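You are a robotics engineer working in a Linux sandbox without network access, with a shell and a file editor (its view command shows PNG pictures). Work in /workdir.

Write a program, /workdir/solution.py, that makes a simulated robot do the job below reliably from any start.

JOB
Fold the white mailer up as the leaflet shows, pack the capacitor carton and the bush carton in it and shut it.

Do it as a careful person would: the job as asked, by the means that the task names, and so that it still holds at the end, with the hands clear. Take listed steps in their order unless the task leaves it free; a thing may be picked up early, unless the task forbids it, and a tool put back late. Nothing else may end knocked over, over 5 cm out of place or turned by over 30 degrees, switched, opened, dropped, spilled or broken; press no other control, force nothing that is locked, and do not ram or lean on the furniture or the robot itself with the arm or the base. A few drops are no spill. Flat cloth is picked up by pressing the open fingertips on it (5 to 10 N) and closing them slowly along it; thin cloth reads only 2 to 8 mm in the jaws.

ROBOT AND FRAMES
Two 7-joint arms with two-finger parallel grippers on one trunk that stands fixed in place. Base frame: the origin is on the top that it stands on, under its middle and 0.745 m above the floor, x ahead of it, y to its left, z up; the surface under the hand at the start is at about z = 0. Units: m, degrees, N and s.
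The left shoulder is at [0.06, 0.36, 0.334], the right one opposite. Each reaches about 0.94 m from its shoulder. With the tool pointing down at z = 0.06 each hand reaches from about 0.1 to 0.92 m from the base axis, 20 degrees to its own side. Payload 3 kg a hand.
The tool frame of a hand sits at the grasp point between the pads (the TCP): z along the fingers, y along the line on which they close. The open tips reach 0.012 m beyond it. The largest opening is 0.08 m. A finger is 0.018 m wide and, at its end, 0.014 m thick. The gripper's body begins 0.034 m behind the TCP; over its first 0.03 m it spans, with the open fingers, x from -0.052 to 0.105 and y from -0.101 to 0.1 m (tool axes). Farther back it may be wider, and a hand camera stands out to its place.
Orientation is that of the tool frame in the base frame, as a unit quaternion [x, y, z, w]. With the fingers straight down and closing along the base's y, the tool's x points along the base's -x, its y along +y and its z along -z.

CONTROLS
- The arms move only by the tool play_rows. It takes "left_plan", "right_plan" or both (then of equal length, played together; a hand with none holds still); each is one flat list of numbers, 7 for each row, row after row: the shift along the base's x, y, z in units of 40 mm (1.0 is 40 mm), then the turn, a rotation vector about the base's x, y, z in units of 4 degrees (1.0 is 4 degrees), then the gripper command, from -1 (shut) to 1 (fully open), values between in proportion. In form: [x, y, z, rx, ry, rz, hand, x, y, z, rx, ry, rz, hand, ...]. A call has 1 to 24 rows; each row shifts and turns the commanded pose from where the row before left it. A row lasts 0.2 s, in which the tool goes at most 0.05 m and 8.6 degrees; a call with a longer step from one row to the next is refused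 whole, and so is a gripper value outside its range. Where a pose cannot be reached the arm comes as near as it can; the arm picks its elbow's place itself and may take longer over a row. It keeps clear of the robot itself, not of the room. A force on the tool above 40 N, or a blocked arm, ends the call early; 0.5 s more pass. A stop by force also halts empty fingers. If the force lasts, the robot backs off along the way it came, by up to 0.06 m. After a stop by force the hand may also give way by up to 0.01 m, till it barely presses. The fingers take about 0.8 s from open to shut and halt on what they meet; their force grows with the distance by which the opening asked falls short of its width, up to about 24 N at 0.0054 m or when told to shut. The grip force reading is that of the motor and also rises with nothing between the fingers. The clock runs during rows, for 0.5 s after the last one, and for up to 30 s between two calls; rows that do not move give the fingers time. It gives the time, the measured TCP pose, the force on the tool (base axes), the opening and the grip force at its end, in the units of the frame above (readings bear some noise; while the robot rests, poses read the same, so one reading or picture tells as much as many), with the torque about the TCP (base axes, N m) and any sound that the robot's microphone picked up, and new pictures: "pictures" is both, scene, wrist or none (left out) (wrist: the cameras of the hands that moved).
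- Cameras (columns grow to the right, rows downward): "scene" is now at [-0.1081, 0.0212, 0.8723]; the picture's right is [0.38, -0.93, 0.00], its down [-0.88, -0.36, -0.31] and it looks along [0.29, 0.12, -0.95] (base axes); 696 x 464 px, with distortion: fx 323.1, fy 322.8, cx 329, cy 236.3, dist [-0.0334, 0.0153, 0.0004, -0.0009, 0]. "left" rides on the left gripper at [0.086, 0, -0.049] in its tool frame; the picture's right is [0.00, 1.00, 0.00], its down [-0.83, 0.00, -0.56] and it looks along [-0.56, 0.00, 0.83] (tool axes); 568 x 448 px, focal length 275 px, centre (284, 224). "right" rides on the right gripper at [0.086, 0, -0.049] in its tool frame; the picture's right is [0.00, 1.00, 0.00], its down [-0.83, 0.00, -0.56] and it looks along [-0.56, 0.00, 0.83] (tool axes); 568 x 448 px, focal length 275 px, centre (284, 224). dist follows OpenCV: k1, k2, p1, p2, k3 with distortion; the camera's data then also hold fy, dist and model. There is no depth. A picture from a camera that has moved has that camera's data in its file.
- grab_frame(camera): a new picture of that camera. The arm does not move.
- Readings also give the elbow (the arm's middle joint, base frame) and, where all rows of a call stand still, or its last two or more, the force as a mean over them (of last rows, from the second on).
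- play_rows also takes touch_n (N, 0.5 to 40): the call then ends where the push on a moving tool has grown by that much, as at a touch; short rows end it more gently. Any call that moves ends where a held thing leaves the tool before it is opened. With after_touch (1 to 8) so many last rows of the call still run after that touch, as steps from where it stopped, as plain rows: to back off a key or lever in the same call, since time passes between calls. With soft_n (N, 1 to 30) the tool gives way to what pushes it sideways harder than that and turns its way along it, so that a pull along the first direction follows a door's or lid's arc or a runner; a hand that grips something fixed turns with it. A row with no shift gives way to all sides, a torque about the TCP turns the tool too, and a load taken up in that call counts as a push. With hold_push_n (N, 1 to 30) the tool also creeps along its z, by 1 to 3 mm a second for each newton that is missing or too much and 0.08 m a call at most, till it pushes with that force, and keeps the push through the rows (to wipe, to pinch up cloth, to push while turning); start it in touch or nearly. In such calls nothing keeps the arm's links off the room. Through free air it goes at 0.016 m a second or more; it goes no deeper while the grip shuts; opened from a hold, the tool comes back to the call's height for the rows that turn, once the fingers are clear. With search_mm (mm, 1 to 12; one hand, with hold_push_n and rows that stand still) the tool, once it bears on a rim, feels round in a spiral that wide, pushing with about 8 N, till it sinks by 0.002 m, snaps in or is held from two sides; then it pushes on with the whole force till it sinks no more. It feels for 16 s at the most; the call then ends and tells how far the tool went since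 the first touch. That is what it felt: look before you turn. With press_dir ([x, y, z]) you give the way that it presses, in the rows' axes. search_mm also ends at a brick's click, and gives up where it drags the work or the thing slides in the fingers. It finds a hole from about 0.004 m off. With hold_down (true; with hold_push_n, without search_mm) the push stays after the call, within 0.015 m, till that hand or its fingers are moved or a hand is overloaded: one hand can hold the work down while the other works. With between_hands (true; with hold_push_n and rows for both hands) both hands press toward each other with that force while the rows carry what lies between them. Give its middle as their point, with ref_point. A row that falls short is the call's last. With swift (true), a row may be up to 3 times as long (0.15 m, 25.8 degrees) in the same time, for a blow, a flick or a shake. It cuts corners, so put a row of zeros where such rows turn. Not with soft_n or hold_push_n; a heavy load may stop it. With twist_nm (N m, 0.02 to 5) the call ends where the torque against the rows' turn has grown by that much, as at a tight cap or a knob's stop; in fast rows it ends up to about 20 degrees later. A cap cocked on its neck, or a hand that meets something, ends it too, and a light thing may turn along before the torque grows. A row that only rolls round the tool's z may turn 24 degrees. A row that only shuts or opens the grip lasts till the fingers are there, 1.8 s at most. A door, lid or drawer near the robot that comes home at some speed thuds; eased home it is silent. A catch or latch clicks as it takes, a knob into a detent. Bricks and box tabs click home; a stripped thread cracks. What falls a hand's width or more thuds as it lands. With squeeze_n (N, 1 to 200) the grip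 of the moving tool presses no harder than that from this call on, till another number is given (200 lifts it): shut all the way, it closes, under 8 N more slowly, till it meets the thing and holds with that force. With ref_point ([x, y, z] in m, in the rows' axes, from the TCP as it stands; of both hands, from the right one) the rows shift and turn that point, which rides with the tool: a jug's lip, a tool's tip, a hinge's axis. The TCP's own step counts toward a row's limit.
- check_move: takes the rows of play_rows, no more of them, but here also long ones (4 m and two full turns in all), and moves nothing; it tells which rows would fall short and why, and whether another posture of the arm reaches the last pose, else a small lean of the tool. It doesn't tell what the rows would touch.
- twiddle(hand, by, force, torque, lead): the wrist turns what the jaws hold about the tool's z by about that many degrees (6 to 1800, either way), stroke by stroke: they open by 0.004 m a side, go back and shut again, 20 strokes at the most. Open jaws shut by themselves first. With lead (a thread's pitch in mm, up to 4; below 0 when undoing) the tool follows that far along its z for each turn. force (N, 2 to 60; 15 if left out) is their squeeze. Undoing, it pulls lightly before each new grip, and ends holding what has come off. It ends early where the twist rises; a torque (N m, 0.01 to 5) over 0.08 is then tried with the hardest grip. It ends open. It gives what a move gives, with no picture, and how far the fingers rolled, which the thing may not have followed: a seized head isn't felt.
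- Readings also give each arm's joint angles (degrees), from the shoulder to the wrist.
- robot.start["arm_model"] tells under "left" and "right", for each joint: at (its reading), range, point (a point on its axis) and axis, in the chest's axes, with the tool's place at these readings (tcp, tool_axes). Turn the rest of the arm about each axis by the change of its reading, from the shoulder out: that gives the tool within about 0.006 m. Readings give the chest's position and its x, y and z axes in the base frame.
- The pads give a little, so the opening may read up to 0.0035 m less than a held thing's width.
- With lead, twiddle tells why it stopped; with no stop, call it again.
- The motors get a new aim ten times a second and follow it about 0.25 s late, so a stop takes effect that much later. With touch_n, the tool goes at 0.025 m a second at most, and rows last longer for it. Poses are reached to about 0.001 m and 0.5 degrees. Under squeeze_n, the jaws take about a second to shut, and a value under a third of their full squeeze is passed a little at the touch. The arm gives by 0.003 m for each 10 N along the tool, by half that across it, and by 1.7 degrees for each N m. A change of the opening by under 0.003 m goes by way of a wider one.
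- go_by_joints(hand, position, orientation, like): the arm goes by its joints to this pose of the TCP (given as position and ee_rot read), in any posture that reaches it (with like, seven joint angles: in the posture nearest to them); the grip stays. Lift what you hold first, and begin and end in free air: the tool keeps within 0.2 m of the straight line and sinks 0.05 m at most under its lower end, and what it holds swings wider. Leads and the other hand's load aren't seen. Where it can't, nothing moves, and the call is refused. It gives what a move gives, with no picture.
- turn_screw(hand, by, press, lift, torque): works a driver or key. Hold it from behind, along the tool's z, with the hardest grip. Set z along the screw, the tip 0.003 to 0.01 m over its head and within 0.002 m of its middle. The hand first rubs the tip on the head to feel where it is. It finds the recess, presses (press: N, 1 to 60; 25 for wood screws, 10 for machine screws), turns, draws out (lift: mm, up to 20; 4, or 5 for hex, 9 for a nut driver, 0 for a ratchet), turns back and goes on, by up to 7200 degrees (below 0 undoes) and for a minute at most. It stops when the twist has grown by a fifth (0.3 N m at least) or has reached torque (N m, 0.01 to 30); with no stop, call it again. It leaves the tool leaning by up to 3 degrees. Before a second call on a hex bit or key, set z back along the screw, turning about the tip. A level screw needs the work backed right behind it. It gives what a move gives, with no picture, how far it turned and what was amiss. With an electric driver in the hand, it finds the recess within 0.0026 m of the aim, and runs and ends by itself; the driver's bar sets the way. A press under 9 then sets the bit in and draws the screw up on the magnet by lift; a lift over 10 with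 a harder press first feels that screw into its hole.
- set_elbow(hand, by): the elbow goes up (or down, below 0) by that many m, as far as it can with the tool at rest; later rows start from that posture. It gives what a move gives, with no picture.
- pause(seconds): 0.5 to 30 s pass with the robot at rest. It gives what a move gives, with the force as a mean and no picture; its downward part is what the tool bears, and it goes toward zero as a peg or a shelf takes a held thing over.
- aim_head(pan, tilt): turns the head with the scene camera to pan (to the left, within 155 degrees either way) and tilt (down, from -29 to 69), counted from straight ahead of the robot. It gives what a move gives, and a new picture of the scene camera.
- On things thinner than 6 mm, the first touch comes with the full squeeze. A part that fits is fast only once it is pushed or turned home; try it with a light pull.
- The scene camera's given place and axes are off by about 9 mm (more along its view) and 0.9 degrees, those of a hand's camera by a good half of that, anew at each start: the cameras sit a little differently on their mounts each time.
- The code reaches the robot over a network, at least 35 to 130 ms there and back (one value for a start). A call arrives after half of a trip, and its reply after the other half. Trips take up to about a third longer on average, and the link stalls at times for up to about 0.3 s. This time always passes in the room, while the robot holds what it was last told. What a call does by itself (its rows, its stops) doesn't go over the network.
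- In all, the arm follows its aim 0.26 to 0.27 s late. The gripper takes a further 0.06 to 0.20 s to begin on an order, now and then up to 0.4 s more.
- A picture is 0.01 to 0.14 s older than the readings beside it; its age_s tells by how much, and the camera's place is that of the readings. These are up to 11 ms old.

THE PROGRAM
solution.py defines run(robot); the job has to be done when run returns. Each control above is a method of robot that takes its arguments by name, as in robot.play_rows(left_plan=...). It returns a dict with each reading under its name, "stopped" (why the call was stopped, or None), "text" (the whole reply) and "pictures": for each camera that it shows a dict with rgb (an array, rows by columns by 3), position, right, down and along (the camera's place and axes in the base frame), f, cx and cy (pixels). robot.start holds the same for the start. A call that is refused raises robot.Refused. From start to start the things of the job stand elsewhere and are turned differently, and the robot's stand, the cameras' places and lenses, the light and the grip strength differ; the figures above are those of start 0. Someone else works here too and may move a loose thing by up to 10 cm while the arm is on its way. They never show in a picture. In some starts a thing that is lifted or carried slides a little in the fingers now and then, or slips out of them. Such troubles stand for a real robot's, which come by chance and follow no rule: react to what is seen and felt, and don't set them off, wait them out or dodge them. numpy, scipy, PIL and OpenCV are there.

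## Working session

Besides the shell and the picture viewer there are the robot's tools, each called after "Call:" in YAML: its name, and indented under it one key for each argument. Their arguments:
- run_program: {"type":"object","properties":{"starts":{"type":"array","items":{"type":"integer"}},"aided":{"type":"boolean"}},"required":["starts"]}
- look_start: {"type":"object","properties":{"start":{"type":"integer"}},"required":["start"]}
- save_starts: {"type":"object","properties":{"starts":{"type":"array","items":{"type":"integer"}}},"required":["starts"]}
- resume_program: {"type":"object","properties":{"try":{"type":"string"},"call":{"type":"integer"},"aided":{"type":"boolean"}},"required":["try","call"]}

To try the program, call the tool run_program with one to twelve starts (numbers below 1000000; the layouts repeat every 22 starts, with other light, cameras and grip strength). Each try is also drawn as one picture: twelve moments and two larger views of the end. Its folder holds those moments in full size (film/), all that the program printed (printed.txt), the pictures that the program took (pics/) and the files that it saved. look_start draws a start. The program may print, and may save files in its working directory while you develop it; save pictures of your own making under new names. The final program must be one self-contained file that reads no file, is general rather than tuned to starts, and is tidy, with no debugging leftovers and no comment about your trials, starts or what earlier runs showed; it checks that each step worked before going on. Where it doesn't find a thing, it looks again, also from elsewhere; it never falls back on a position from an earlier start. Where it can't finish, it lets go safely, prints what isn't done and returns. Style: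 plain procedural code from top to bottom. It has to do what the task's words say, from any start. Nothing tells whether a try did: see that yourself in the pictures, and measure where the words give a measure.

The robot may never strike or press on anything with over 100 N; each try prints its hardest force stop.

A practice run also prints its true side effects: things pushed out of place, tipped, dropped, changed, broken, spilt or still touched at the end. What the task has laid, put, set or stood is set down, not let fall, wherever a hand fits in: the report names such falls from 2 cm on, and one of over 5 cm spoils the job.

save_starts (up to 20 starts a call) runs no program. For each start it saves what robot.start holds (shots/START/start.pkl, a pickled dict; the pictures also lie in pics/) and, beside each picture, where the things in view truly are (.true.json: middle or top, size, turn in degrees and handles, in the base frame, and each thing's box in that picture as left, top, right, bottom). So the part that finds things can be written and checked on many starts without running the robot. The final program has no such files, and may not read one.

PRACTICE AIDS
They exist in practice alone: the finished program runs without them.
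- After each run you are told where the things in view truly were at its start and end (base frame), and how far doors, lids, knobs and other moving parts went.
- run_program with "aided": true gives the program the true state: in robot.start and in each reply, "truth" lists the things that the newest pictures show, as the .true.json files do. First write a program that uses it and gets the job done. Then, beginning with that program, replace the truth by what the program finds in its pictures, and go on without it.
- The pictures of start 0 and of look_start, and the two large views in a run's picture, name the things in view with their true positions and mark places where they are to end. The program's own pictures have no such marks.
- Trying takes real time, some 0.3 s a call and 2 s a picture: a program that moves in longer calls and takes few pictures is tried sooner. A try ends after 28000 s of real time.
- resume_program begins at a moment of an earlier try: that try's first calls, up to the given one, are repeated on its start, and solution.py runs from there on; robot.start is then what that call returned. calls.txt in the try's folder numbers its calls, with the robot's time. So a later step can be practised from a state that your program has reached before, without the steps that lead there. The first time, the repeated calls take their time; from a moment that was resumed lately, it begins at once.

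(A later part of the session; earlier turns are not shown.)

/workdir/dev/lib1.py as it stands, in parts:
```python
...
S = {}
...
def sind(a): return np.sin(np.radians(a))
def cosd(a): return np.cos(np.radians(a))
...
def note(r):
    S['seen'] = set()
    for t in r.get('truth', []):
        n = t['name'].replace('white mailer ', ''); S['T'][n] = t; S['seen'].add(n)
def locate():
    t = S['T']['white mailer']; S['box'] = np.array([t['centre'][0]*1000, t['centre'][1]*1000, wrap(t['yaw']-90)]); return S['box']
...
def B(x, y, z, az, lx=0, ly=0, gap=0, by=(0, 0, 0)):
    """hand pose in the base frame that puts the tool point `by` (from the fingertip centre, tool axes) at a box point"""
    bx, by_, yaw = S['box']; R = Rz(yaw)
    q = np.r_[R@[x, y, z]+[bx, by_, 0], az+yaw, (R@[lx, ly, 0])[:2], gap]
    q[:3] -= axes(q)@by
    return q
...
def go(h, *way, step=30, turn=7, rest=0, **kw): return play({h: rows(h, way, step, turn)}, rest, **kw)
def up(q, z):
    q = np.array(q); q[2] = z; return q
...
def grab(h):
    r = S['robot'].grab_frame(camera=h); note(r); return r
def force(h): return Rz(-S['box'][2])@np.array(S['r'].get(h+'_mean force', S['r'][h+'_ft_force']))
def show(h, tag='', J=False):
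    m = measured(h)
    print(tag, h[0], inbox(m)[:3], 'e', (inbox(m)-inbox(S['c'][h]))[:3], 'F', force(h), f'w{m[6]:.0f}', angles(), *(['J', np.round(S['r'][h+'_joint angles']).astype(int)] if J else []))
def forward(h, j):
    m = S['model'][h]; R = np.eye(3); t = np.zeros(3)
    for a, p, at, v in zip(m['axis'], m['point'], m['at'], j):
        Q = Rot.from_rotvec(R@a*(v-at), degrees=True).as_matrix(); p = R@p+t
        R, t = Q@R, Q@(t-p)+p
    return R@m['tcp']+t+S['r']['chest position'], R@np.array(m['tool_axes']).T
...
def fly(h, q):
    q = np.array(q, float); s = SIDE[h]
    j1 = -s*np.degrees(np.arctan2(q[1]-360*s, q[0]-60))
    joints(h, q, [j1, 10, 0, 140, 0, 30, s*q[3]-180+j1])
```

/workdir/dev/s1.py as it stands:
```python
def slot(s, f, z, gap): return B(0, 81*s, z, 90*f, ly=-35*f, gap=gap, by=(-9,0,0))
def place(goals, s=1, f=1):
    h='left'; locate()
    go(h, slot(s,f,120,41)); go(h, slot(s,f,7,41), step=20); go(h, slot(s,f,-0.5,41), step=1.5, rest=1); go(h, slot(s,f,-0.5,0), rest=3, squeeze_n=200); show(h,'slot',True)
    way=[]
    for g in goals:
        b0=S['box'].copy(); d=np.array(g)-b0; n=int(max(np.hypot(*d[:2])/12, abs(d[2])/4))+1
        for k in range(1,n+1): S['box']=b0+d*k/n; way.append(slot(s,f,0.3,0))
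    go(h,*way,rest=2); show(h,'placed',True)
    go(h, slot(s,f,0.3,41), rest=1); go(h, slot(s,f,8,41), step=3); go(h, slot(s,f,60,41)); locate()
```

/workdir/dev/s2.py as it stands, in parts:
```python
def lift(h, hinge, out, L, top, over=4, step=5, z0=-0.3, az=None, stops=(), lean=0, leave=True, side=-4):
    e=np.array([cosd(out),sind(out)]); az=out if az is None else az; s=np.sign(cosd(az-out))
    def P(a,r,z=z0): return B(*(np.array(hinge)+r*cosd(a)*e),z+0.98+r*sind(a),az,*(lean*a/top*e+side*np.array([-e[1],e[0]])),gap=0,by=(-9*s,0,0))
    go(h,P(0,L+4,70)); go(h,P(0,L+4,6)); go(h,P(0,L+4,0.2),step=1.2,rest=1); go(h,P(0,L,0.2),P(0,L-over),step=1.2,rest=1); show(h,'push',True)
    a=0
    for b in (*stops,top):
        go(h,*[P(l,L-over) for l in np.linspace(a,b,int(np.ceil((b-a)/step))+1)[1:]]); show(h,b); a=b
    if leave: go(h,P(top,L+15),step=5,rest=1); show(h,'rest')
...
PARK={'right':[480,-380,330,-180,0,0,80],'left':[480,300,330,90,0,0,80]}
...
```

Call:
resume_program:
  try: "041_start0"
  call: 15
  aided: true

```text
start 0: the program ran to its end; ended at 63 s after 13 calls; force stops 0; side effects: spares mailer is still touched; spares mailer front is still touched; picture: runs/048_start0/film.png
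truly, at the start (base frame, m): white mailer middle [0.19, -0.055, 0.002], turned 111.0 degrees; capacitor carton middle [0.035, 0.228, 0.009], turned -47.0 degrees; white mailer inside top [0.187, -0.057, 0.003], turned 111.0 degrees; bush carton middle [0.17, 0.215, 0.009], turned -129.0 degrees; mailer leaflet middle [0.495, -0.199, 0.133], turned -80.0 degrees; yellow t-shirt middle [0.311, 0.308, 0.032], its own corners (two of the hem, then the upper outer ends) [[0.29, 0.365, 0.001], [0.337, 0.315, 0.001], [0.301, 0.202, 0.004], [0.275, 0.28, 0.001]], the middle of its top edge [0.278, 0.293, 0.059], 18% lying open; switch base leaflet middle [0.579, 0.662, 0.468], turned -90.0 degrees; green shorts middle [0.601, 0.264, 0.031], its own corners (two of the hem, then the upper outer ends) [[0.638, 0.233, 0.001], [0.675, 0.33, 0.002], [0.484, 0.33, 0.002], [0.559, 0.211, 0.002]], the middle of its top edge [0.5, 0.178, 0.001], 22% lying open; white mailer left front ear middle [0.304, -0.127, 0.002], turned to -0.0 degrees (shut 90.0, open 0.0); white mailer front wall middle [0.267, -0.026, 0.002], turned to 0.0 degrees (shut 90.0, open 0.0); white mailer right front ear middle [0.227, 0.075, 0.002], turned to -0.0 degrees (shut 90.0, open 0.0); white mailer left outer wall middle [0.233, -0.165, 0.002], turned to -0.0 degrees (shut 90.0, open 0.0); white mailer left wall top middle [0.245, -0.196, 0.002], turned to 0.0 degrees (shut 90.0, open 0.0); white mailer left inner wall middle [0.256, -0.226, 0.002], turned to 0.0 degrees (shut 90.0, open 0.0)
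truly, at the end (base frame, m): white mailer middle [0.273, -0.14, 0.002], turned 90.0 degrees; capacitor carton middle [0.035, 0.228, 0.009], turned -47.0 degrees; white mailer inside top [0.269, -0.14, 0.003], turned 90.0 degrees; bush carton middle [0.17, 0.215, 0.009], turned -129.0 degrees; white mailer front wall middle [0.344, -0.139, 0.024], turned to 49.0 degrees (shut 90.0, open 0.0); white mailer right front ear middle [0.343, -0.031, 0.023], turned to -0.0 degrees (shut 90.0, open 0.0); white mailer right outer wall middle [0.272, -0.021, 0.002], turned to 0.0 degrees (shut 90.0, open 0.0); white mailer back wall middle [0.19, -0.14, 0.002], turned to -0.0 degrees (shut 90.0, open 0.0); white mailer left front ear middle [0.344, -0.247, 0.023], turned to 0.0 degrees (shut 90.0, open 0.0); white mailer left outer wall middle [0.273, -0.258, 0.002], turned to 0.2 degrees (shut 90.0, open 0.0); white mailer right wall top middle [0.272, 0.011, 0.002], turned to -0.0 degrees (shut 90.0, open 0.0); white mailer right lid wing middle [0.109, -0.041, 0.002], turned to 0.1 degrees (shut 90.0, open 0.0); white mailer right back ear middle [0.192, -0.032, 0.002], turned to 0.1 degrees (shut 90.0, open 0.0); white mailer left wall top middle [0.273, -0.29, 0.002], turned to -0.0 degrees (shut 90.0, open 0.0); white mailer left back ear middle [0.192, -0.248, 0.002], turned to 0.3 degrees (shut 90.0, open 0.0); white mailer right inner wall middle [0.272, 0.044, 0.002], turned to -0.0 degrees (shut 90.0, open 0.0)
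truly, parts that move: white mailer left front ear turns from 90 (shut) to 0 (open) degrees: -0 at the start, -0 to -0 on the way, 0 at the end; white mailer front wall turns from 90 (shut) to 0 (open) degrees: 0 at the start, 0 to 97.4 on the way, 49 at the end; white mailer right front ear turns from 90 (shut) to 0 (open) degrees: -0 at the start, -0 to -0 on the way, -0 at the end; white mailer left outer wall turns from 90 (shut) to 0 (open) degrees: -0 at the start, -0 to 0.3 on the way, 0.2 at the end; white mailer left wall top turns from 90 (shut) to 0 (open) degrees: 0 at the start, 0 to 0 on the way, -0 at the end; white mailer left inner wall turns from 90 (shut) to 0 (open) degrees: 0 at the start, 0 to 0 on the way, -0 at the end; white mailer right outer wall turns from 90 (shut) to 0 (open) degrees: 0 at the start, 0 to 0 on the way, 0 at the end; white mailer right wall top turns from 90 (shut) to 0 (open) degrees: -0 at the start, -0 to -0 on the way, -0 at the end
grip l [54.6 27.  20.4] e [0.6 1.  0.9] F [0.2 0.2 1.6] w3 F=83 B=1 |+ |- @[190. -53.   3.] 21 tilt 1
carry l [48.4 27.1 22.6] e [-0.5  1.1  0.4] F [1.  0.6 1.3] w3 F=97 B=2 |+ |- @[ 283. -138.    4.] 0 tilt 2 J [ 59  30   0 128 -28  18  -5]
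free l [ 76.6  26.8 110.7] e [-0.4  1.8  0.7] F [ 0.8 -0.1 -0.2] w79 F=52 |+ |- @[ 274. -139.    2.] 0 tilt 0
hold r [33.2 15.4  5.7] e [1.7 0.4 7.6] F [-5.4 -2.7 26.3] w80 F=49 |+ |- @[ 273. -140.    2.] 0 tilt 0 J [ 40  19   1 152  28  27  14]
   !! ["left hand out of reach, approached as far as the arm can: row 1 (row 1: the arm would meet the robot's body; short by 0.024 m and 1.0 degrees)"]
ABORT at [ 83.8 -37.8 130.4   0.   -0.   -0.1   0. ] l [-189.2  102.2  130.4] e [ 28.8   2.2 123.7] F [-0.2 -0.5  0.2] w0 F=49 |+ |- @[ 273. -140.    2.] 0 tilt 0 J [ 99  -4 -13 156  -2  27 -92]
```

```bash
cd /workdir; cat > dev/t1.py <<'E'
def front():
    A,H='left','right'
    go(A,up(S['c'][A],150)); fly(A,[400,60,220,20,0,0,0])
    P=lambda z,x=-38:B(x,30,z,-180,4,gap=80)
    fly(H,[330,-90,170,-180,0,0,80]); go(H,[250,-100,90,-180,0,0,80],P(40),P(7)); go(H,P(2),P(-6,-37),step=1.2,rest=2); show(H,'hold',True); locate()
    go(A,B(130,30,130,0))
    lift(A,(52.5,30),0,58.5,70,over=6,lean=8)
    def Q(a,r=48,off=0): return B(52.5+r*cosd(a)+(1.5+off)*sind(a),30,1.5+r*sind(a)-(1.5+off)*cosd(a),0,np.interp(a,[50,100,130],[0,30,42]),0,0,by=(-9,0,0))
    go(A,B(125,30,60,0),B(120,30,20,0)); 
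    go(A,*[Q(a,off=o) for a,o in ((45,8),(60,6),(75,5),(90,4))],step=8); show(A,90)
    for a in (105,120,130): go(A,Q(a,off=1),step=6,rest=1); show(A,a)
    go(A,Q(105,off=1),Q(80,off=5),B(120,30,70,0,10),step=10); show(A,'rest')
    go(A,[400,60,220,20,0,0,0])
def shove(x):
    H='right'
    go(H,B(-38,30,9,-180,4,gap=80),step=4); go(H,B(30,0,9,-180,0,gap=80)); d=x-S['box'][0]
    go(H,B(45+d,0,9,-180,0,gap=80),step=8,rest=1); show(H,'shoved',True); locate()
    go(H,B(25,15,12,-180,0,gap=80))
def back1():
    h,H='left','right'
    P=lambda z:B(36,15,z,-180,18,0,80,by=(-9,0,0))
    go(H,P(7)); go(H,P(-5),step=1.2,rest=2); show(H,'hold',True); locate()
    go(h,[250,150,160,0,0,0,0],[130,30,130,0,0,0,0],B(-190,100,100,-19,gap=0))
    L=143.5
    P=lambda a,r,z=0: B(-52.5-r*cosd(a),100,z+0.7+r*sind(a),-19,-a/3,-4,by=(9,0,0))
    go(h,P(0,L+8,60),P(0,L+8,6)); go(h,P(0,L+8,0.5),step=1.2,rest=1)
    for r in (2,0,-1,-2,-3,-4):
        go(h,P(0,L+r),step=1.2,rest=2); show(h,r)
        if force(h)[0]<-6: break
    for a0,a1 in ((0,12),(12,24),(24,36)):
        go(h,*[P(a,L+r) for a in np.linspace(a0,a1,7)[1:]],rest=1); show(h,a1)
    go(h,P(36,L+25),rest=1); show(h,'rest')
def back2():
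    h,H='left','right'
    def Q(a,L=140,d=12): return B(-52.5-L*cosd(a),100,1.5+L*sind(a)-d,np.interp(a,[10,40],[-19,0]),0,0,0,by=(9,0,0))
    go(h,up(Q(10,152),90),Q(10,152)); show(h,'behind',True)
    for a0,a1 in ((10,35),(35,55),(55,75),(75,90),(90,100),(100,106)):
        go(h,*[Q(a,142-a/5,12) for a in np.linspace(a0,a1,6)],step=8); show(h,a1); print(force(H))
    grab('scene')
E
cat dev/lib1.py dev/s1.py dev/s2.py dev/t1.py > solution.py; cat >> solution.py <<'E'
def main():
    fly('right',PARK['right']); fly('left',[350,50,220,100,0,0,41])
    place([(200,-135,0)]); front(); shove(285); back1(); back2()
E
```

```text
(no output)
```

Call:
run_program:
  starts: [0]
  aided: true

```text
start 0: the program ran to its end; ended at 74 s after 38 calls; force stops 0; side effects: spares mailer is still touched; spares mailer front is still touched; picture: runs/049_start0/film.png
truly, at the start (base frame, m): white mailer middle [0.19, -0.055, 0.002], turned 111.0 degrees; capacitor carton middle [0.035, 0.228, 0.009], turned -47.0 degrees; white mailer inside top [0.187, -0.057, 0.003], turned 111.0 degrees; bush carton middle [0.17, 0.215, 0.009], turned -129.0 degrees; mailer leaflet middle [0.495, -0.199, 0.133], turned -80.0 degrees; yellow t-shirt middle [0.311, 0.308, 0.032], its own corners (two of the hem, then the upper outer ends) [[0.29, 0.365, 0.001], [0.337, 0.315, 0.001], [0.301, 0.202, 0.004], [0.275, 0.28, 0.001]], the middle of its top edge [0.278, 0.293, 0.059], 18% lying open; switch base leaflet middle [0.579, 0.662, 0.468], turned -90.0 degrees; green shorts middle [0.601, 0.264, 0.031], its own corners (two of the hem, then the upper outer ends) [[0.638, 0.233, 0.001], [0.675, 0.33, 0.002], [0.484, 0.33, 0.002], [0.559, 0.211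, 0.002]], the middle of its top edge [0.5, 0.178, 0.001], 22% lying open; white mailer left front ear middle [0.304, -0.127, 0.002], turned to -0.0 degrees (shut 90.0, open 0.0); white mailer front wall middle [0.267, -0.026, 0.002], turned to 0.0 degrees (shut 90.0, open 0.0); white mailer right front ear middle [0.227, 0.075, 0.002], turned to -0.0 degrees (shut 90.0, open 0.0); white mailer left outer wall middle [0.233, -0.165, 0.002], turned to -0.0 degrees (shut 90.0, open 0.0); white mailer left wall top middle [0.245, -0.196, 0.002], turned to 0.0 degrees (shut 90.0, open 0.0); white mailer left inner wall middle [0.256, -0.226, 0.002], turned to 0.0 degrees (shut 90.0, open 0.0)
truly, at the end (base frame, m): white mailer middle [0.282, -0.135, 0.002], turned 90.0 degrees; capacitor carton middle [0.035, 0.228, 0.009], turned -47.0 degrees; white mailer inside top [0.278, -0.135, 0.003], turned 90.0 degrees; bush carton middle [0.17, 0.215, 0.009], turned -129.0 degrees; white mailer front wall middle [0.354, -0.136, 0.023], turned to 48.5 degrees (shut 90.0, open 0.0); white mailer right front ear middle [0.353, -0.028, 0.023], turned to 0.1 degrees (shut 90.0, open 0.0); white mailer right outer wall middle [0.282, -0.017, 0.002], turned to 0.0 degrees (shut 90.0, open 0.0); white mailer back wall middle [0.2, -0.135, 0.002], turned to -0.0 degrees (shut 90.0, open 0.0); white mailer tuck flap middle [0.043, -0.135, 0.002], turned to 0.0 degrees (shut 90.0, open 0.0); white mailer lid middle [0.12, -0.135, 0.002], turned to 0.1 degrees (shut 90.0, open 0.0); white mailer left front ear middle [0.353, -0.243, 0.023], turned to 0.1 degrees (shut 90.0, open 0.0); white mailer left outer wall middle [0.282, -0.253, 0.002], turned to 0.0 degrees (shut 90.0, open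 0.0); white mailer right wall top middle [0.282, 0.015, 0.002], turned to 0.0 degrees (shut 90.0, open 0.0); white mailer left back ear middle [0.201, -0.243, 0.002], turned to 0.0 degrees (shut 90.0, open 0.0); white mailer left wall top middle [0.282, -0.286, 0.002], turned to 0.0 degrees (shut 90.0, open 0.0); white mailer right inner wall middle [0.282, 0.048, 0.002], turned to 0.0 degrees (shut 90.0, open 0.0)
truly, parts that move: white mailer left front ear turns from 90 (shut) to 0 (open) degrees: -0 at the start, -0 to 0.1 on the way, 0.1 at the end; white mailer front wall turns from 90 (shut) to 0 (open) degrees: 0 at the start, 0 to 127.2 on the way, 48.5 at the end; white mailer right front ear turns from 90 (shut) to 0 (open) degrees: -0 at the start, -0 to 0.1 on the way, 0.1 at the end; white mailer left outer wall turns from 90 (shut) to 0 (open) degrees: -0 at the start, -0 to -0 on the way, 0 at the end; white mailer left wall top turns from 90 (shut) to 0 (open) degrees: 0 at the start, 0 to 0 on the way, 0 at the end; white mailer left inner wall turns from 90 (shut) to 0 (open) degrees: 0 at the start, 0 to 0 on the way, 0 at the end; white mailer right outer wall turns from 90 (shut) to 0 (open) degrees: -0 at the start, -0 to 0.2 on the way, 0 at the end; white mailer right wall top turns from 90 (shut) to 0 (open) degrees: 0 at the start, 0 to 0 on the way, 0 at the end
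slot l [-0.6 87.4  6. ] e [-0.6 -0.9  1.4] F [-1.3  1.   5.2] w31 |+ |- @[190. -56.   2.] 21 tilt 0 J [ 59  27  13 137  -5  52   7]
placed l [-1.1 87.5  5.7] e [-1.1 -0.9  0.3] F [-1.2  2.3  7.4] w31 |+ |- @[ 199. -136.    2.] 0 tilt 0 J [ 63  35  12 121 -18  60  -2]
hold r [-37.5  30.4   3.2] e [-0.5  0.4  9.2] F [-7.5 -4.3 31.9] w80 |+ |- @[ 199. -136.    2.] 0 tilt 0 J [ 50  18  27 169  46  -6  30]
push l [120.5  30.8   1.8] e [6.5 0.8 1.1] F [13.4 -1.  -0.3] w0 F=1 |+ |- @[ 199. -136.    2.] 0 tilt 0 J [ 22  42  36 122 -49  35 -85]
70 l [86.4 30.8 53.2] e [7.  0.8 4.5] F [10.2  7.1 15.3] w0 F=64 |+ |- @[ 199. -136.    2.] 0 tilt 0
rest l [87.4 30.2 68.4] e [ 0.9  0.1 -0. ] F [0.3 0.6 0.6] w0 F=30 |+ |- @[ 199. -136.    2.] 0 tilt 0
90 l [67.9 30.8 45.4] e [ 1.7  0.8 -0.5] F [ 3.7 -0.2 -1. ] w0 F=83 |+ |- @[ 199. -136.    2.] 0 tilt 0
105 l [50.8 29.7 45.3] e [ 0.7 -0.3  1.5] F [2.5 0.9 0.8] w0 F=102 |+ |- @[ 199. -136.    2.] 0 tilt 0
120 l [38.9 29.5 39.9] e [ 1.2 -0.5  1.1] F [3.7 2.  1.2] w0 F=117 |+ |- @[ 199. -136.    2.] 0 tilt 0
130 l [30.7 29.3 35.3] e [ 0.5 -0.7  1.4] F [ 2.9 -0.7  0. ] w0 F=127 |+ |- @[ 199. -136.    2.] 0 tilt 0
rest l [120.4  29.2  69.8] e [ 0.4 -0.8 -0.2] F [-0.2 -0.3 -0.7] w0 F=64 |+ |- @[ 199. -136.    2.] 0 tilt 0
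shoved r [131.9  -0.5   8.1] e [ 0.9 -0.5 -0.9] F [ 0.2  0.  -0.2] w80 F=51 |+ |- @[ 284. -136.    2.] 0 tilt 0 J [ 52  18  -5 160  32   3  16]
hold r [28.4 14.9  5.3] e [ 1.  -0.1  7.5] F [-3.  -2.9 22.6] w80 F=49 |+ |- @[ 282. -135.    2.] 0 tilt 0 J [ 47  19  -4 152  32  26  12]
   !! ["left hand out of reach, approached as far as the arm can: row 3 (row 3: the arm would meet the robot's body; short by 0.011 m and 0.0 degrees)"]
ABORT at [ 70.2 -33.   45.4 -19.    0.   -4.1   0. ] l [-211.8  102.    45.4] e [ 0.7 -1.  38.5] F [0.4 0.5 0.2] w0 F=48 |+ |- @[ 282. -135.    2.] 0 tilt 0 J [ 34  21  46 151 -41  24 -81]
```

```bash
cd /workdir; cat runs/049_start0/calls.txt | awk '{printf "%s:%s:%s ", $1,$2,substr($4,1,2)}'; echo; grep -n "lift\b" dev/t1.py | head -2
```

```text
1:1.1:pa 2:3.0:go 3:5.0:go 4:7.2:pl 5:8.9:pl 6:10.7:pl 7:12.2:pl 8:14.6:pl 9:16.4:pl 10:17.5:pl 11:18.5:pl 12:19.7:pl 13:23.0:go 14:25.1:go 15:27.8:pl 16:31.1:pl 17:33.1:pl 18:35.0:pl 19:36.2:pl 20:38.0:pl 21:40.7:pl 22:44.1:pl 23:45.9:pl 24:47.2:pl 25:49.6:pl 26:50.9:pl 27:52.3:pl 28:53.4:pl 29:56.2:pl 30:58.4:pl 31:59.7:pl 32:60.9:pl 33:64.2:pl 34:65.0:pl 35:66.1:pl 36:69.1:pl 37:73.3:pl 38:74.4:pl 
7:    lift(A,(52.5,30),0,58.5,70,over=6,lean=8)
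```

```bash
cd /workdir; cat dev/lib1.py dev/s1.py dev/s2.py dev/t1.py > solution.py; cat >> solution.py <<'E'
def main():
    A='left'; S['c'][A][6]=0
    def Q(a,r=48,off=0): return B(52.5+r*cosd(a)+(1.5+off)*sind(a),30,1.5+r*sind(a)-(1.5+off)*cosd(a),0,np.interp(a,[50,100,130],[0,30,42]),0,0,by=(-9,0,0))
    def wait(t,tag):
        S['r']=S['robot'].pause(seconds=t); note(S['r']); go(A,S['c'][A]); print(tag, S['r']['time_s'], force(A), S['T']['front wall']['now'])
    def rel():
        go(A,Q(105,off=1),Q(80,off=5),Q(45,off=8),step=10); wait(0.5,'rest'); wait(3,'rest'); wait(25,'rest')
    def fold(top):
        go(A,*[Q(a,off=1) for a in (60,80,100,120,top)],step=6,rest=1); show(A,top)
    rel(); fold(130); rel(); fold(130); wait(1,'held'); wait(29,'held'); rel()
    fold(136); rel(); fold(142); rel(); fold(150); rel()
E
```

```text
(no output)
```

Call:
resume_program:
  try: "049_start0"
  call: 28
  aided: true

```text
start 0: the program ran to its end; ended at 315 s after 52 calls; force stops 0; side effects: spares mailer is still touched; picture: runs/050_start0/film.png
truly, at the start (base frame, m): white mailer middle [0.19, -0.055, 0.002], turned 111.0 degrees; capacitor carton middle [0.035, 0.228, 0.009], turned -47.0 degrees; white mailer inside top [0.187, -0.057, 0.003], turned 111.0 degrees; bush carton middle [0.17, 0.215, 0.009], turned -129.0 degrees; mailer leaflet middle [0.495, -0.199, 0.133], turned -80.0 degrees; yellow t-shirt middle [0.311, 0.308, 0.032], its own corners (two of the hem, then the upper outer ends) [[0.29, 0.365, 0.001], [0.337, 0.315, 0.001], [0.301, 0.202, 0.004], [0.275, 0.28, 0.001]], the middle of its top edge [0.278, 0.293, 0.059], 18% lying open; switch base leaflet middle [0.579, 0.662, 0.468], turned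 -90.0 degrees; green shorts middle [0.601, 0.264, 0.031], its own corners (two of the hem, then the upper outer ends) [[0.638, 0.233, 0.001], [0.675, 0.33, 0.002], [0.484, 0.33, 0.002], [0.559, 0.211, 0.002]], the middle of its top edge [0.5, 0.178, 0.001], 22% lying open; white mailer left front ear middle [0.304, -0.127, 0.002], turned to -0.0 degrees (shut 90.0, open 0.0); white mailer front wall middle [0.267, -0.026, 0.002], turned to 0.0 degrees (shut 90.0, open 0.0); white mailer right front ear middle [0.227, 0.075, 0.002], turned to -0.0 degrees (shut 90.0, open 0.0); white mailer left outer wall middle [0.233, -0.165, 0.002], turned to -0.0 degrees (shut 90.0, open 0.0); white mailer left wall top middle [0.245, -0.196, 0.002], turned to 0.0 degrees (shut 90.0, open 0.0); white mailer left inner wall middle [0.256, -0.226, 0.002], turned to 0.0 degrees (shut 90.0, open 0.0)
truly, at the end (base frame, m): white mailer middle [0.2, -0.135, 0.002], turned 90.0 degrees; capacitor carton middle [0.035, 0.228, 0.009], turned -47.0 degrees; white mailer inside top [0.196, -0.135, 0.003], turned 90.0 degrees; bush carton middle [0.17, 0.215, 0.009], turned -129.0 degrees; white mailer front wall middle [0.257, -0.136, 0.03], turned to 81.7 degrees (shut 90.0, open 0.0); white mailer back wall middle [0.118, -0.135, 0.002], turned to 0.0 degrees (shut 90.0, open 0.0); white mailer right front ear middle [0.259, -0.028, 0.029], turned to -5.2 degrees (shut 90.0, open 0.0); white mailer right back ear middle [0.12, -0.027, 0.002], turned to 0.2 degrees (shut 90.0, open 0.0); white mailer right outer wall middle [0.2, -0.017, 0.002], turned to 0.1 degrees (shut 90.0, open 0.0); white mailer right wall top middle [0.2, 0.016, 0.002], turned to -0.0 degrees (shut 90.0,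 open 0.0); white mailer lid middle [0.037, -0.135, 0.002], turned to -0.0 degrees (shut 90.0, open 0.0); white mailer right lid wing middle [0.037, -0.036, 0.002], turned to 0.1 degrees (shut 90.0, open 0.0); white mailer left back ear middle [0.119, -0.243, 0.002], turned to 0.1 degrees (shut 90.0, open 0.0); white mailer right inner wall middle [0.2, 0.048, 0.002], turned to -0.0 degrees (shut 90.0, open 0.0); white mailer left lid wing middle [0.037, -0.233, 0.002], turned to 0.0 degrees (shut 90.0, open 0.0); white mailer left wall top middle [0.199, -0.286, 0.002], turned to -0.0 degrees (shut 90.0, open 0.0)
truly, parts that move: white mailer left front ear turns from 90 (shut) to 0 (open) degrees: -0 at the start, -17.4 to 0.1 on the way, -5.2 at the end; white mailer front wall turns from 90 (shut) to 0 (open) degrees: 0 at the start, 0 to 143.4 on the way, 81.7 at the end; white mailer right front ear turns from 90 (shut) to 0 (open) degrees: -0 at the start, -17.4 to 0.1 on the way, -5.2 at the end; white mailer left outer wall turns from 90 (shut) to 0 (open) degrees: -0 at the start, -0 to -0 on the way, 0 at the end; white mailer left wall top turns from 90 (shut) to 0 (open) degrees: 0 at the start, 0 to 0 on the way, -0 at the end; white mailer left inner wall turns from 90 (shut) to 0 (open) degrees: 0 at the start, 0 to 0 on the way, 0 at the end; white mailer right outer wall turns from 90 (shut) to 0 (open) degrees: -0 at the start, -0 to 0.2 on the way, 0.1 at the end; white mailer right wall top turns from 90 (shut) to 0 (open) degrees: 0 at the start, 0 to 0 on the way, -0 at the end
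rest 58.6 [ 0.1  0.1 -0.1] 67.3
rest 62.9 [ 0.1  0.2 -0.1] 67.3
rest 89.2 [ 0.3  0.3 -0.1] 67.3
130 l [31.2 30.5 33. ] e [ 0.9  0.5 -0.9] F [2.4 0.9 0.8] w0 F=129 |+ |- @[ 199. -136.    2.] 0 tilt 0
rest 96.9 [ 0.2 -0.3  0.1] 70.2
rest 101.2 [-0.1 -0.1  0. ] 70.2
rest 127.5 [ 0.  -0.  -0.1] 70.2
130 l [30.9 30.6 32.3] e [ 0.6  0.6 -1.5] F [2.2 2.2 2. ] w0 F=130 |+ |- @[ 200. -136.    2.] 0 tilt 0
held 133.3 [2.2 2.  1.9] 130.2
held 163.6 [1.4 1.5 2.2] 130.4
rest 167.8 [ 0.2  0.2 -0.1] 77.4
rest 172.1 [ 0.1 -0.2 -0.1] 77.4
rest 198.4 [-0.1  0.2  0.2] 77.4
136 l [27.5 31.6 29.9] e [ 1.1  1.6 -0.7] F [2.6 2.1 5. ] w0 F=135 |+ fe=-2 |- fe=-2 @[ 200. -136.    2.] 0 tilt 0
rest 206.3 [ 0.1 -0.1  0.2] 78.4
rest 210.6 [-0.2  0.2  0. ] 78.4
rest 236.9 [-0.3  0.1  0.1] 78.3
142 l [25.8 31.7 27.3] e [2.9 1.7 0.3] F [10.1 -0.3  3.9] w0 F=139 |+ fe=-8 |- fe=-8 @[ 200. -135.    2.] 0 tilt 0
rest 245.2 [-0.1 -0.3  0.1] 79.8
rest 249.5 [0.  0.3 0.1] 79.8
rest 275.8 [-0.1 -0.4 -0. ] 79.8
150 l [24.3 30.4 25.4] e [5.4 0.4 3.7] F [11.2  4.7 16.9] w0 F=143 |+ fe=-17 |- fe=-17 @[ 200. -135.    2.] 0 tilt 0
rest 284.3 [0.  0.1 0. ] 81.7
rest 288.6 [ 0.1  0.2 -0.2] 81.7
rest 314.9 [-0.1 -0.2  0.3] 81.7
```

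```bash
cd /workdir
sed -i 's/d=x-S\[.box.\]\[0\]/d=x-S["box"][0]+1/' dev/t1.py
sed -i 's/go(h,P(0,L+8,60),P(0,L+8,6)); go(h,P(0,L+8,0.5)/go(h,P(0,L+5,60),P(0,L+5,6)); go(h,P(0,L+5,0.5)/' dev/t1.py
cat dev/lib1.py dev/s1.py dev/s2.py dev/t1.py > solution.py; cat >> solution.py <<'E'
def main():
    fly('right',PARK['right']); fly('left',[350,50,220,100,0,0,41])
    place([(203,-139,-4)]); front(); shove(290); back1(); back2()
E
```

```text
(no output)
```

Call:
run_program:
  starts: [0]
  aided: true

```text
start 0: the program ran to its end; ended at 96 s after 49 calls; force stops 0; side effects: spares mailer is still touched; spares mailer front is still touched; picture: runs/051_start0/film.png
truly, at the start (base frame, m): white mailer middle [0.19, -0.055, 0.002], turned 111.0 degrees; capacitor carton middle [0.035, 0.228, 0.009], turned -47.0 degrees; white mailer inside top [0.187, -0.057, 0.003], turned 111.0 degrees; bush carton middle [0.17, 0.215, 0.009], turned -129.0 degrees; mailer leaflet middle [0.495, -0.199, 0.133], turned -80.0 degrees; yellow t-shirt middle [0.311, 0.308, 0.032], its own corners (two of the hem, then the upper outer ends) [[0.29, 0.365, 0.001], [0.337, 0.315, 0.001], [0.301, 0.202, 0.004], [0.275, 0.28, 0.001]], the middle of its top edge [0.278, 0.293, 0.059], 18% lying open; switch base leaflet middle [0.579, 0.662, 0.468], turned -90.0 degrees; green shorts middle [0.601, 0.264, 0.031], its own corners (two of the hem, then the upper outer ends) [[0.638, 0.233, 0.001], [0.675, 0.33, 0.002], [0.484, 0.33, 0.002], [0.559, 0.211, 0.002]], the middle of its top edge [0.5, 0.178, 0.001], 22% lying open; white mailer left front ear middle [0.304, -0.127, 0.002], turned to -0.0 degrees (shut 90.0, open 0.0); white mailer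 front wall middle [0.267, -0.026, 0.002], turned to 0.0 degrees (shut 90.0, open 0.0); white mailer right front ear middle [0.227, 0.075, 0.002], turned to -0.0 degrees (shut 90.0, open 0.0); white mailer left outer wall middle [0.233, -0.165, 0.002], turned to -0.0 degrees (shut 90.0, open 0.0); white mailer left wall top middle [0.245, -0.196, 0.002], turned to 0.0 degrees (shut 90.0, open 0.0); white mailer left inner wall middle [0.256, -0.226, 0.002], turned to 0.0 degrees (shut 90.0, open 0.0)
truly, at the end (base frame, m): white mailer middle [0.289, -0.144, 0.002], turned 86.0 degrees; capacitor carton middle [0.035, 0.228, 0.009], turned -47.0 degrees; white mailer inside top [0.285, -0.144, 0.003], turned 86.0 degrees; bush carton middle [0.17, 0.215, 0.009], turned -129.0 degrees; white mailer front wall middle [0.361, -0.149, 0.023], turned to 47.2 degrees (shut 90.0, open 0.0); white mailer right front ear middle [0.368, -0.041, 0.022], turned to 0.2 degrees (shut 90.0, open 0.0); white mailer right lid wing middle [0.133, -0.034, 0.008], turned to -0.1 degrees (shut 90.0, open 0.0); white mailer right outer wall middle [0.297, -0.026, 0.002], turned to 0.0 degrees (shut 90.0, open 0.0); white mailer back wall middle [0.207, -0.138, 0.004], turned to 4.2 degrees (shut 90.0, open 0.0); white mailer left front ear middle [0.353, -0.257, 0.022], turned to 0.0 degrees (shut 90.0, open 0.0); white mailer left outer wall middle [0.281, -0.262, 0.002], turned to 0.0 degrees (shut 90.0, open 0.0); white mailer lid middle [0.127, -0.133, 0.008], turned to -1.2 degrees (shut 90.0, open 0.0); white mailer left back ear middle [0.201, -0.246, 0.004], turned to 0.1 degrees (shut 90.0, open 0.0); white mailer left wall top middle [0.278, -0.295, 0.002], turned to 0.0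 degrees (shut 90.0, open 0.0); white mailer tuck flap middle [0.051, -0.128, 0.012], turned to 0.1 degrees (shut 90.0, open 0.0); mailer leaflet middle [0.5, -0.198, 0.133], turned -81.0 degrees
truly, parts that move: white mailer left front ear turns from 90 (shut) to 0 (open) degrees: -0 at the start, -0 to 0.1 on the way, 0 at the end; white mailer front wall turns from 90 (shut) to 0 (open) degrees: 0 at the start, 0 to 126.5 on the way, 47.2 at the end; white mailer right front ear turns from 90 (shut) to 0 (open) degrees: -0 at the start, -0 to 0.2 on the way, 0.2 at the end; white mailer left outer wall turns from 90 (shut) to 0 (open) degrees: -0 at the start, -0 to -0 on the way, 0 at the end; white mailer left wall top turns from 90 (shut) to 0 (open) degrees: 0 at the start, 0 to 0 on the way, 0 at the end; white mailer left inner wall turns from 90 (shut) to 0 (open) degrees: 0 at the start, 0 to 0 on the way, 0 at the end; white mailer right outer wall turns from 90 (shut) to 0 (open) degrees: -0 at the start, -0 to 0.2 on the way, 0 at the end; white mailer right wall top turns from 90 (shut) to 0 (open) degrees: 0 at the start, 0 to 0 on the way, 0 at the end
 F [11.3  5.7 16. ] w0 F=65 |+ |- @[ 203. -138.    2.] -4 tilt 0
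rest l [87.  30.9 68.4] e [ 0.5  0.9 -0. ] F [ 0.1  0.  -0.9] w0 F=30 |+ |- @[ 203. -138.    2.] -4 tilt 0
90 l [67.1 31.1 45.7] e [ 0.9  1.1 -0.2] F [ 2.6 -0.8 -0.9] w0 F=83 |+ |- @[ 203. -138.    2.] -4 tilt 0
105 l [50.8 29.9 45.4] e [ 0.7 -0.1  1.6] F [2.8 1.2 0.5] w0 F=102 |+ |- @[ 203. -138.    2.] -4 tilt 0
120 l [39.  29.8 40.1] e [ 1.2 -0.2  1.3] F [3.6 1.4 2. ] w0 F=116 |+ |- @[ 203. -138.    2.] -4 tilt 0
130 l [30.6 29.7 35.9] e [ 0.3 -0.3  2. ] F [ 3.  -1.1  1.1] w0 F=126 |+ |- @[ 203. -138.    2.] -4 tilt 0
rest l [120.6  30.   68.8] e [ 0.6 -0.  -1.2] F [-0.9  0.8 -0.2] w0 F=64 |+ |- @[ 203. -138.    2.] -4 tilt 0
shoved r [133.5  -1.    9. ] e [ 0.5 -1.   0. ] F [-0.   0.2  0.3] w80 F=48 |+ |- @[ 288. -144.    2.] -4 tilt 0 J [ 49  18  -4 160  32   2  17]
hold r [27.7 14.4  5.3] e [ 0.2 -0.6  7.5] F [-4.  -3.  22.6] w80 F=48 |+ |- @[ 288. -144.    2.] -4 tilt 0 J [ 44  19  -2 153  33  25  13]
2 l [-207.3  103.4    0.9] e [-0.8  0.5  0. ] F [-3.  -0.5  2.9] w0 F=47 |+ |- @[ 288. -144.    2.] -4 tilt 0
0 l [-207.1  103.5    0.9] e [-2.6  0.6  0. ] F [-7.3  0.   3.3] w0 F=47 |+ |- @[ 288. -144.    2.] -4 tilt 0
12 l [-203.3  104.3   29.1] e [-1.9  1.3 -1.1] F [-3.7  0.9 -0.2] w0 F=47 B=7 lid=5 |+ |- @[ 288. -144.    2.] -4 tilt 0
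24 l [-194.4  104.6   57.3] e [-2.4  1.6 -0.7] F [-2.4  0.9 -0.6] w0 F=48 B=15 lid=11 |+ |- @[ 289. -144.    2.] -4 tilt 0
36 l [-179.3  104.    82.6] e [-2.4  1.  -0.9] F [-7.6  3.3  2.1] w0 F=47 B=25 lid=12 tuck=-8 |+ |- @[ 289. -144.    2.] -4 tilt 0
rest l [-197.5  103.    97.2] e [-0.3  0.  -1. ] F [1.2 0.4 0.8] w0 F=47 B=5 lid=-1 |+ |- @[ 289. -144.    2.] -4 tilt 0
behind l [-210.8  104.    14.8] e [-0.1  1.  -1.1] F [1.1 0.6 0.7] w0 F=47 B=5 lid=-1 |+ |- @[ 289. -144.    2.] -4 tilt 0 J [ 46  23  29 152 -54  14 -77]
35 l [-171.5  102.6   66.3] e [ 0.5  2.1 -0.6] F [ 0.1 -0.2  0.3] w0 F=47 B=4 lid=-1 |+ |- @[ 289. -144.    2.] -4 tilt 0
[-0.5 -1.3 21. ]
55 l [-136.5   99.6   95.4] e [ 0.1 -0.4 -1.4] F [-0.6  0.6 -0.2] w0 F=47 B=4 lid=-1 |+ |- @[ 289. -144.    2.] -4 tilt 0
[-0.9 -2.1 20.8]
   !! ['left hand out of reach, approached as far as the arm can: row 4 (row 4: the arm would meet the other arm; short by 0.004 m and 0.0 degrees)']
ABORT at [167.4 -34.6  99.8  -3.9  -0.2   0.1   0. ] l [-127.9  100.7   99.8] e [-33.5   0.7 -12.4] F [-0.   0.6 -0.3] w0 F=47 B=4 lid=-1 |+ |- @[ 289. -144.    2.] -4 tilt 0 J [  19    6   53  155  -13   22 -100]
```

```bash
cd /workdir; cat dev/layouts.py | head -50; cat dev/post.py | head -30; ls pics | head -40
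```

```text
import json,glob,numpy as np,cv2
def things(s):
    T={}
    for f in sorted(glob.glob(f'/workdir/shots/{s}/pics/*.true.json')):
        d=json.load(open(f))
        for t in (d if isinstance(d,list) else d['things']): T[t['name']]=t
    return T
half=[(0,-111),(85,-111),(85,-109),(108,-107.5),(132.5,-93),(132.5,-55.5),(88,-55),(147.5,-53.6),(154,-49.5),(209.5,-47),(209.5,47),(154,49.5),(147.5,53.6),(88,55),(132.5,55.5),(132.5,93),(108,107.5),(85,109),(77,113.5),(90,117.5),(105,129),(125.5,156),(125.5,187),(77,204),(72,212),(72,248),(57,263),(0,263)]
OUT=np.array(half+[(-a,b) for a,b in half[::-1]])/1000
def R2(a): a=np.radians(a); return np.array([[np.cos(a),-np.sin(a)],[np.sin(a),np.cos(a)]])
if __name__=='__main__':
    tiles=[]
    for s in range(22):
        T=things(s); im=np.full((250,330,3),255,np.uint8); k=220
        px=lambda P:np.round(np.stack([130-np.array(P)[...,1]*k,170-np.array(P)[...,0]*k],-1)).astype(np.int32)
        for n,t in T.items():
            if 'moves' in t or t.get('centre') is None: continue
            c=np.array(t['centre'][:2])
            if n=='white mailer': cv2.polylines(im,[px(c+OUT@R2(t['yaw']).T)],True,(0,0,0))
            elif t.get('size') and t.get('yaw') is not None:
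                a,b=np.array(t['size'][:2])/2; cv2.polylines(im,[px(c+np.array([[a,b],[a,-b],[-a,-b],[-a,b]])@R2(t['yaw']).T)],True,(255,0,0) if 'leaf' in n else (0,0,255))
            else: cv2.circle(im,tuple(px(c).tolist()),int(0.11*k),(0,160,0))
        for c,r in (((0,0),.055),((.06,.36),.085),((.06,-.36),.085)): cv2.circle(im,tuple(px(c).tolist()),int(r*k),(120,120,120),2)
        cv2.putText(im,str(s),(3,15),0,0.5,(0,0,0)); cv2.rectangle(im,(0,0),(329,249),(0,0,0)); tiles.append(im)
        L=T.get('mailer leaflet')
        print(s,T['white mailer']['centre'][:2],T['white mailer']['yaw'],L and (L['centre'],L.get('size'),L.get('yaw')))
    tiles+= [tiles[0]*0]*2
    cv2.imwrite('/tmp/lay.png',np.vstack([np.hstack(tiles[i:i+6]) for i in range(0,24,6)]))
import sys; sys.path.insert(0,'/workdir/dev')
from kin import *
exec(open('/workdir/dev/lib1.py').read())
def sols(h,q,n=60,seed=0):
    rng=np.random.default_rng(seed); out=[]
    p,R=tcp(q),axes(q); sh=np.array([.06,.36*SIDE[h]]); az=-SIDE[h]*np.degrees(np.arctan2(*(p[:2]-sh)[::-1]))
    for j5 in range(-160,161,20):
        best=None
        for k in range(6):
            q0=[az+rng.normal()*20,10+rng.normal()*15,rng.normal()*15,150,j5,rng.normal()*20,rng.uniform(-200,110)]
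            j,e,P=ik(h,p,R,q0,w=[1,1,1,1,0,1,1])
            c=abs(j[2])+abs(j[1]-10)
            if e<1e-3 and P[3][2]>0.4 and (best is None or c<best[0]): best=(c,j,P)
        if best: print('  ',np.round(best[1]).astype(int),'elbow',np.round(best[2][3]*1000),'wrist',np.round(best[2][4]*1000))
if __name__=='__main__':
    for a in sys.argv[2:]:
        q=np.array(eval(a),float); print(q); sols(sys.argv[1],np.r_[q,np.zeros(7-len(q))])
a.png
b.png
leaf.png
m0.png
m1.png
m2.png
m3.png
```

View /workdir/runs/051_start0/film.png

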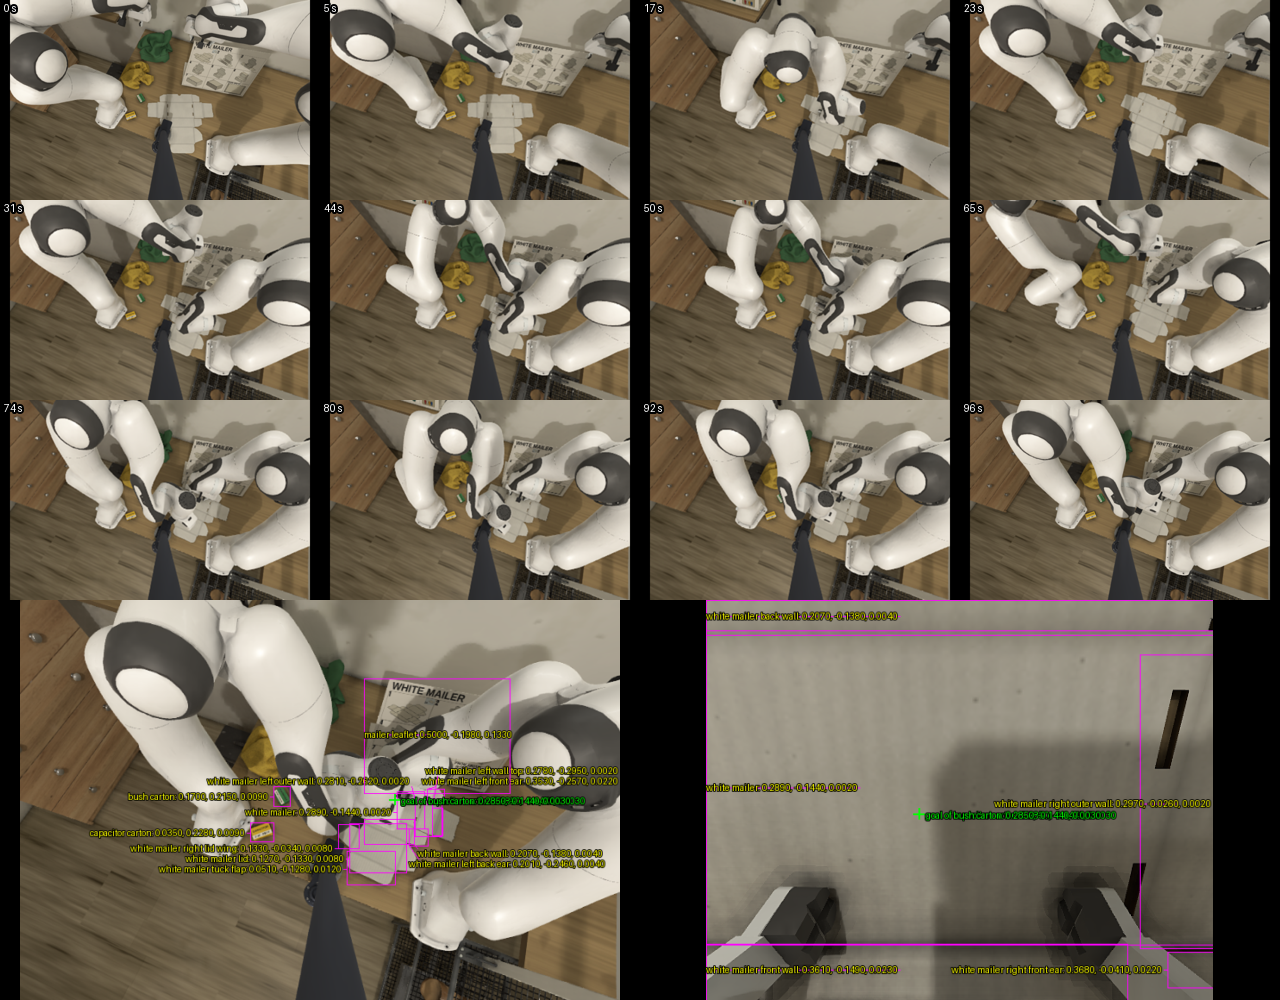

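```bash
cd /workdir; python3 dev/layouts.py | awk '$1==0||$1==3||$1==4||$1==5||$1==6||$1==16||$1==19||$1==21'
```

```text
0 [0.19, -0.055] 111.0 ([0.495, -0.199, 0.133], [0.42, 0.193, 0.265], -80.0)
3 [0.186, -0.077] 162.0 ([0.519, -0.118, 0.133], [0.42, 0.193, 0.265], -93.0)
4 [0.132, -0.086] -89.0 ([0.519, -0.132, 0.133], [0.42, 0.193, 0.265], -108.0)
5 [0.169, -0.024] 159.0 ([0.483, -0.14, 0.133], [0.42, 0.193, 0.265], -103.0)
6 [0.195, -0.129] 145.0 ([0.501, -0.177, 0.133], [0.42, 0.193, 0.265], -89.0)
16 [0.184, -0.014] -166.0 ([0.496, -0.129, 0.133], [0.42, 0.193, 0.265], -96.0)
19 [0.183, -0.098] 132.0 ([0.501, -0.194, 0.133], [0.42, 0.193, 0.265], -78.0)
21 [0.212, -0.083] 146.0 ([0.537, -0.131, 0.133], [0.42, 0.193, 0.265], -100.0)
```

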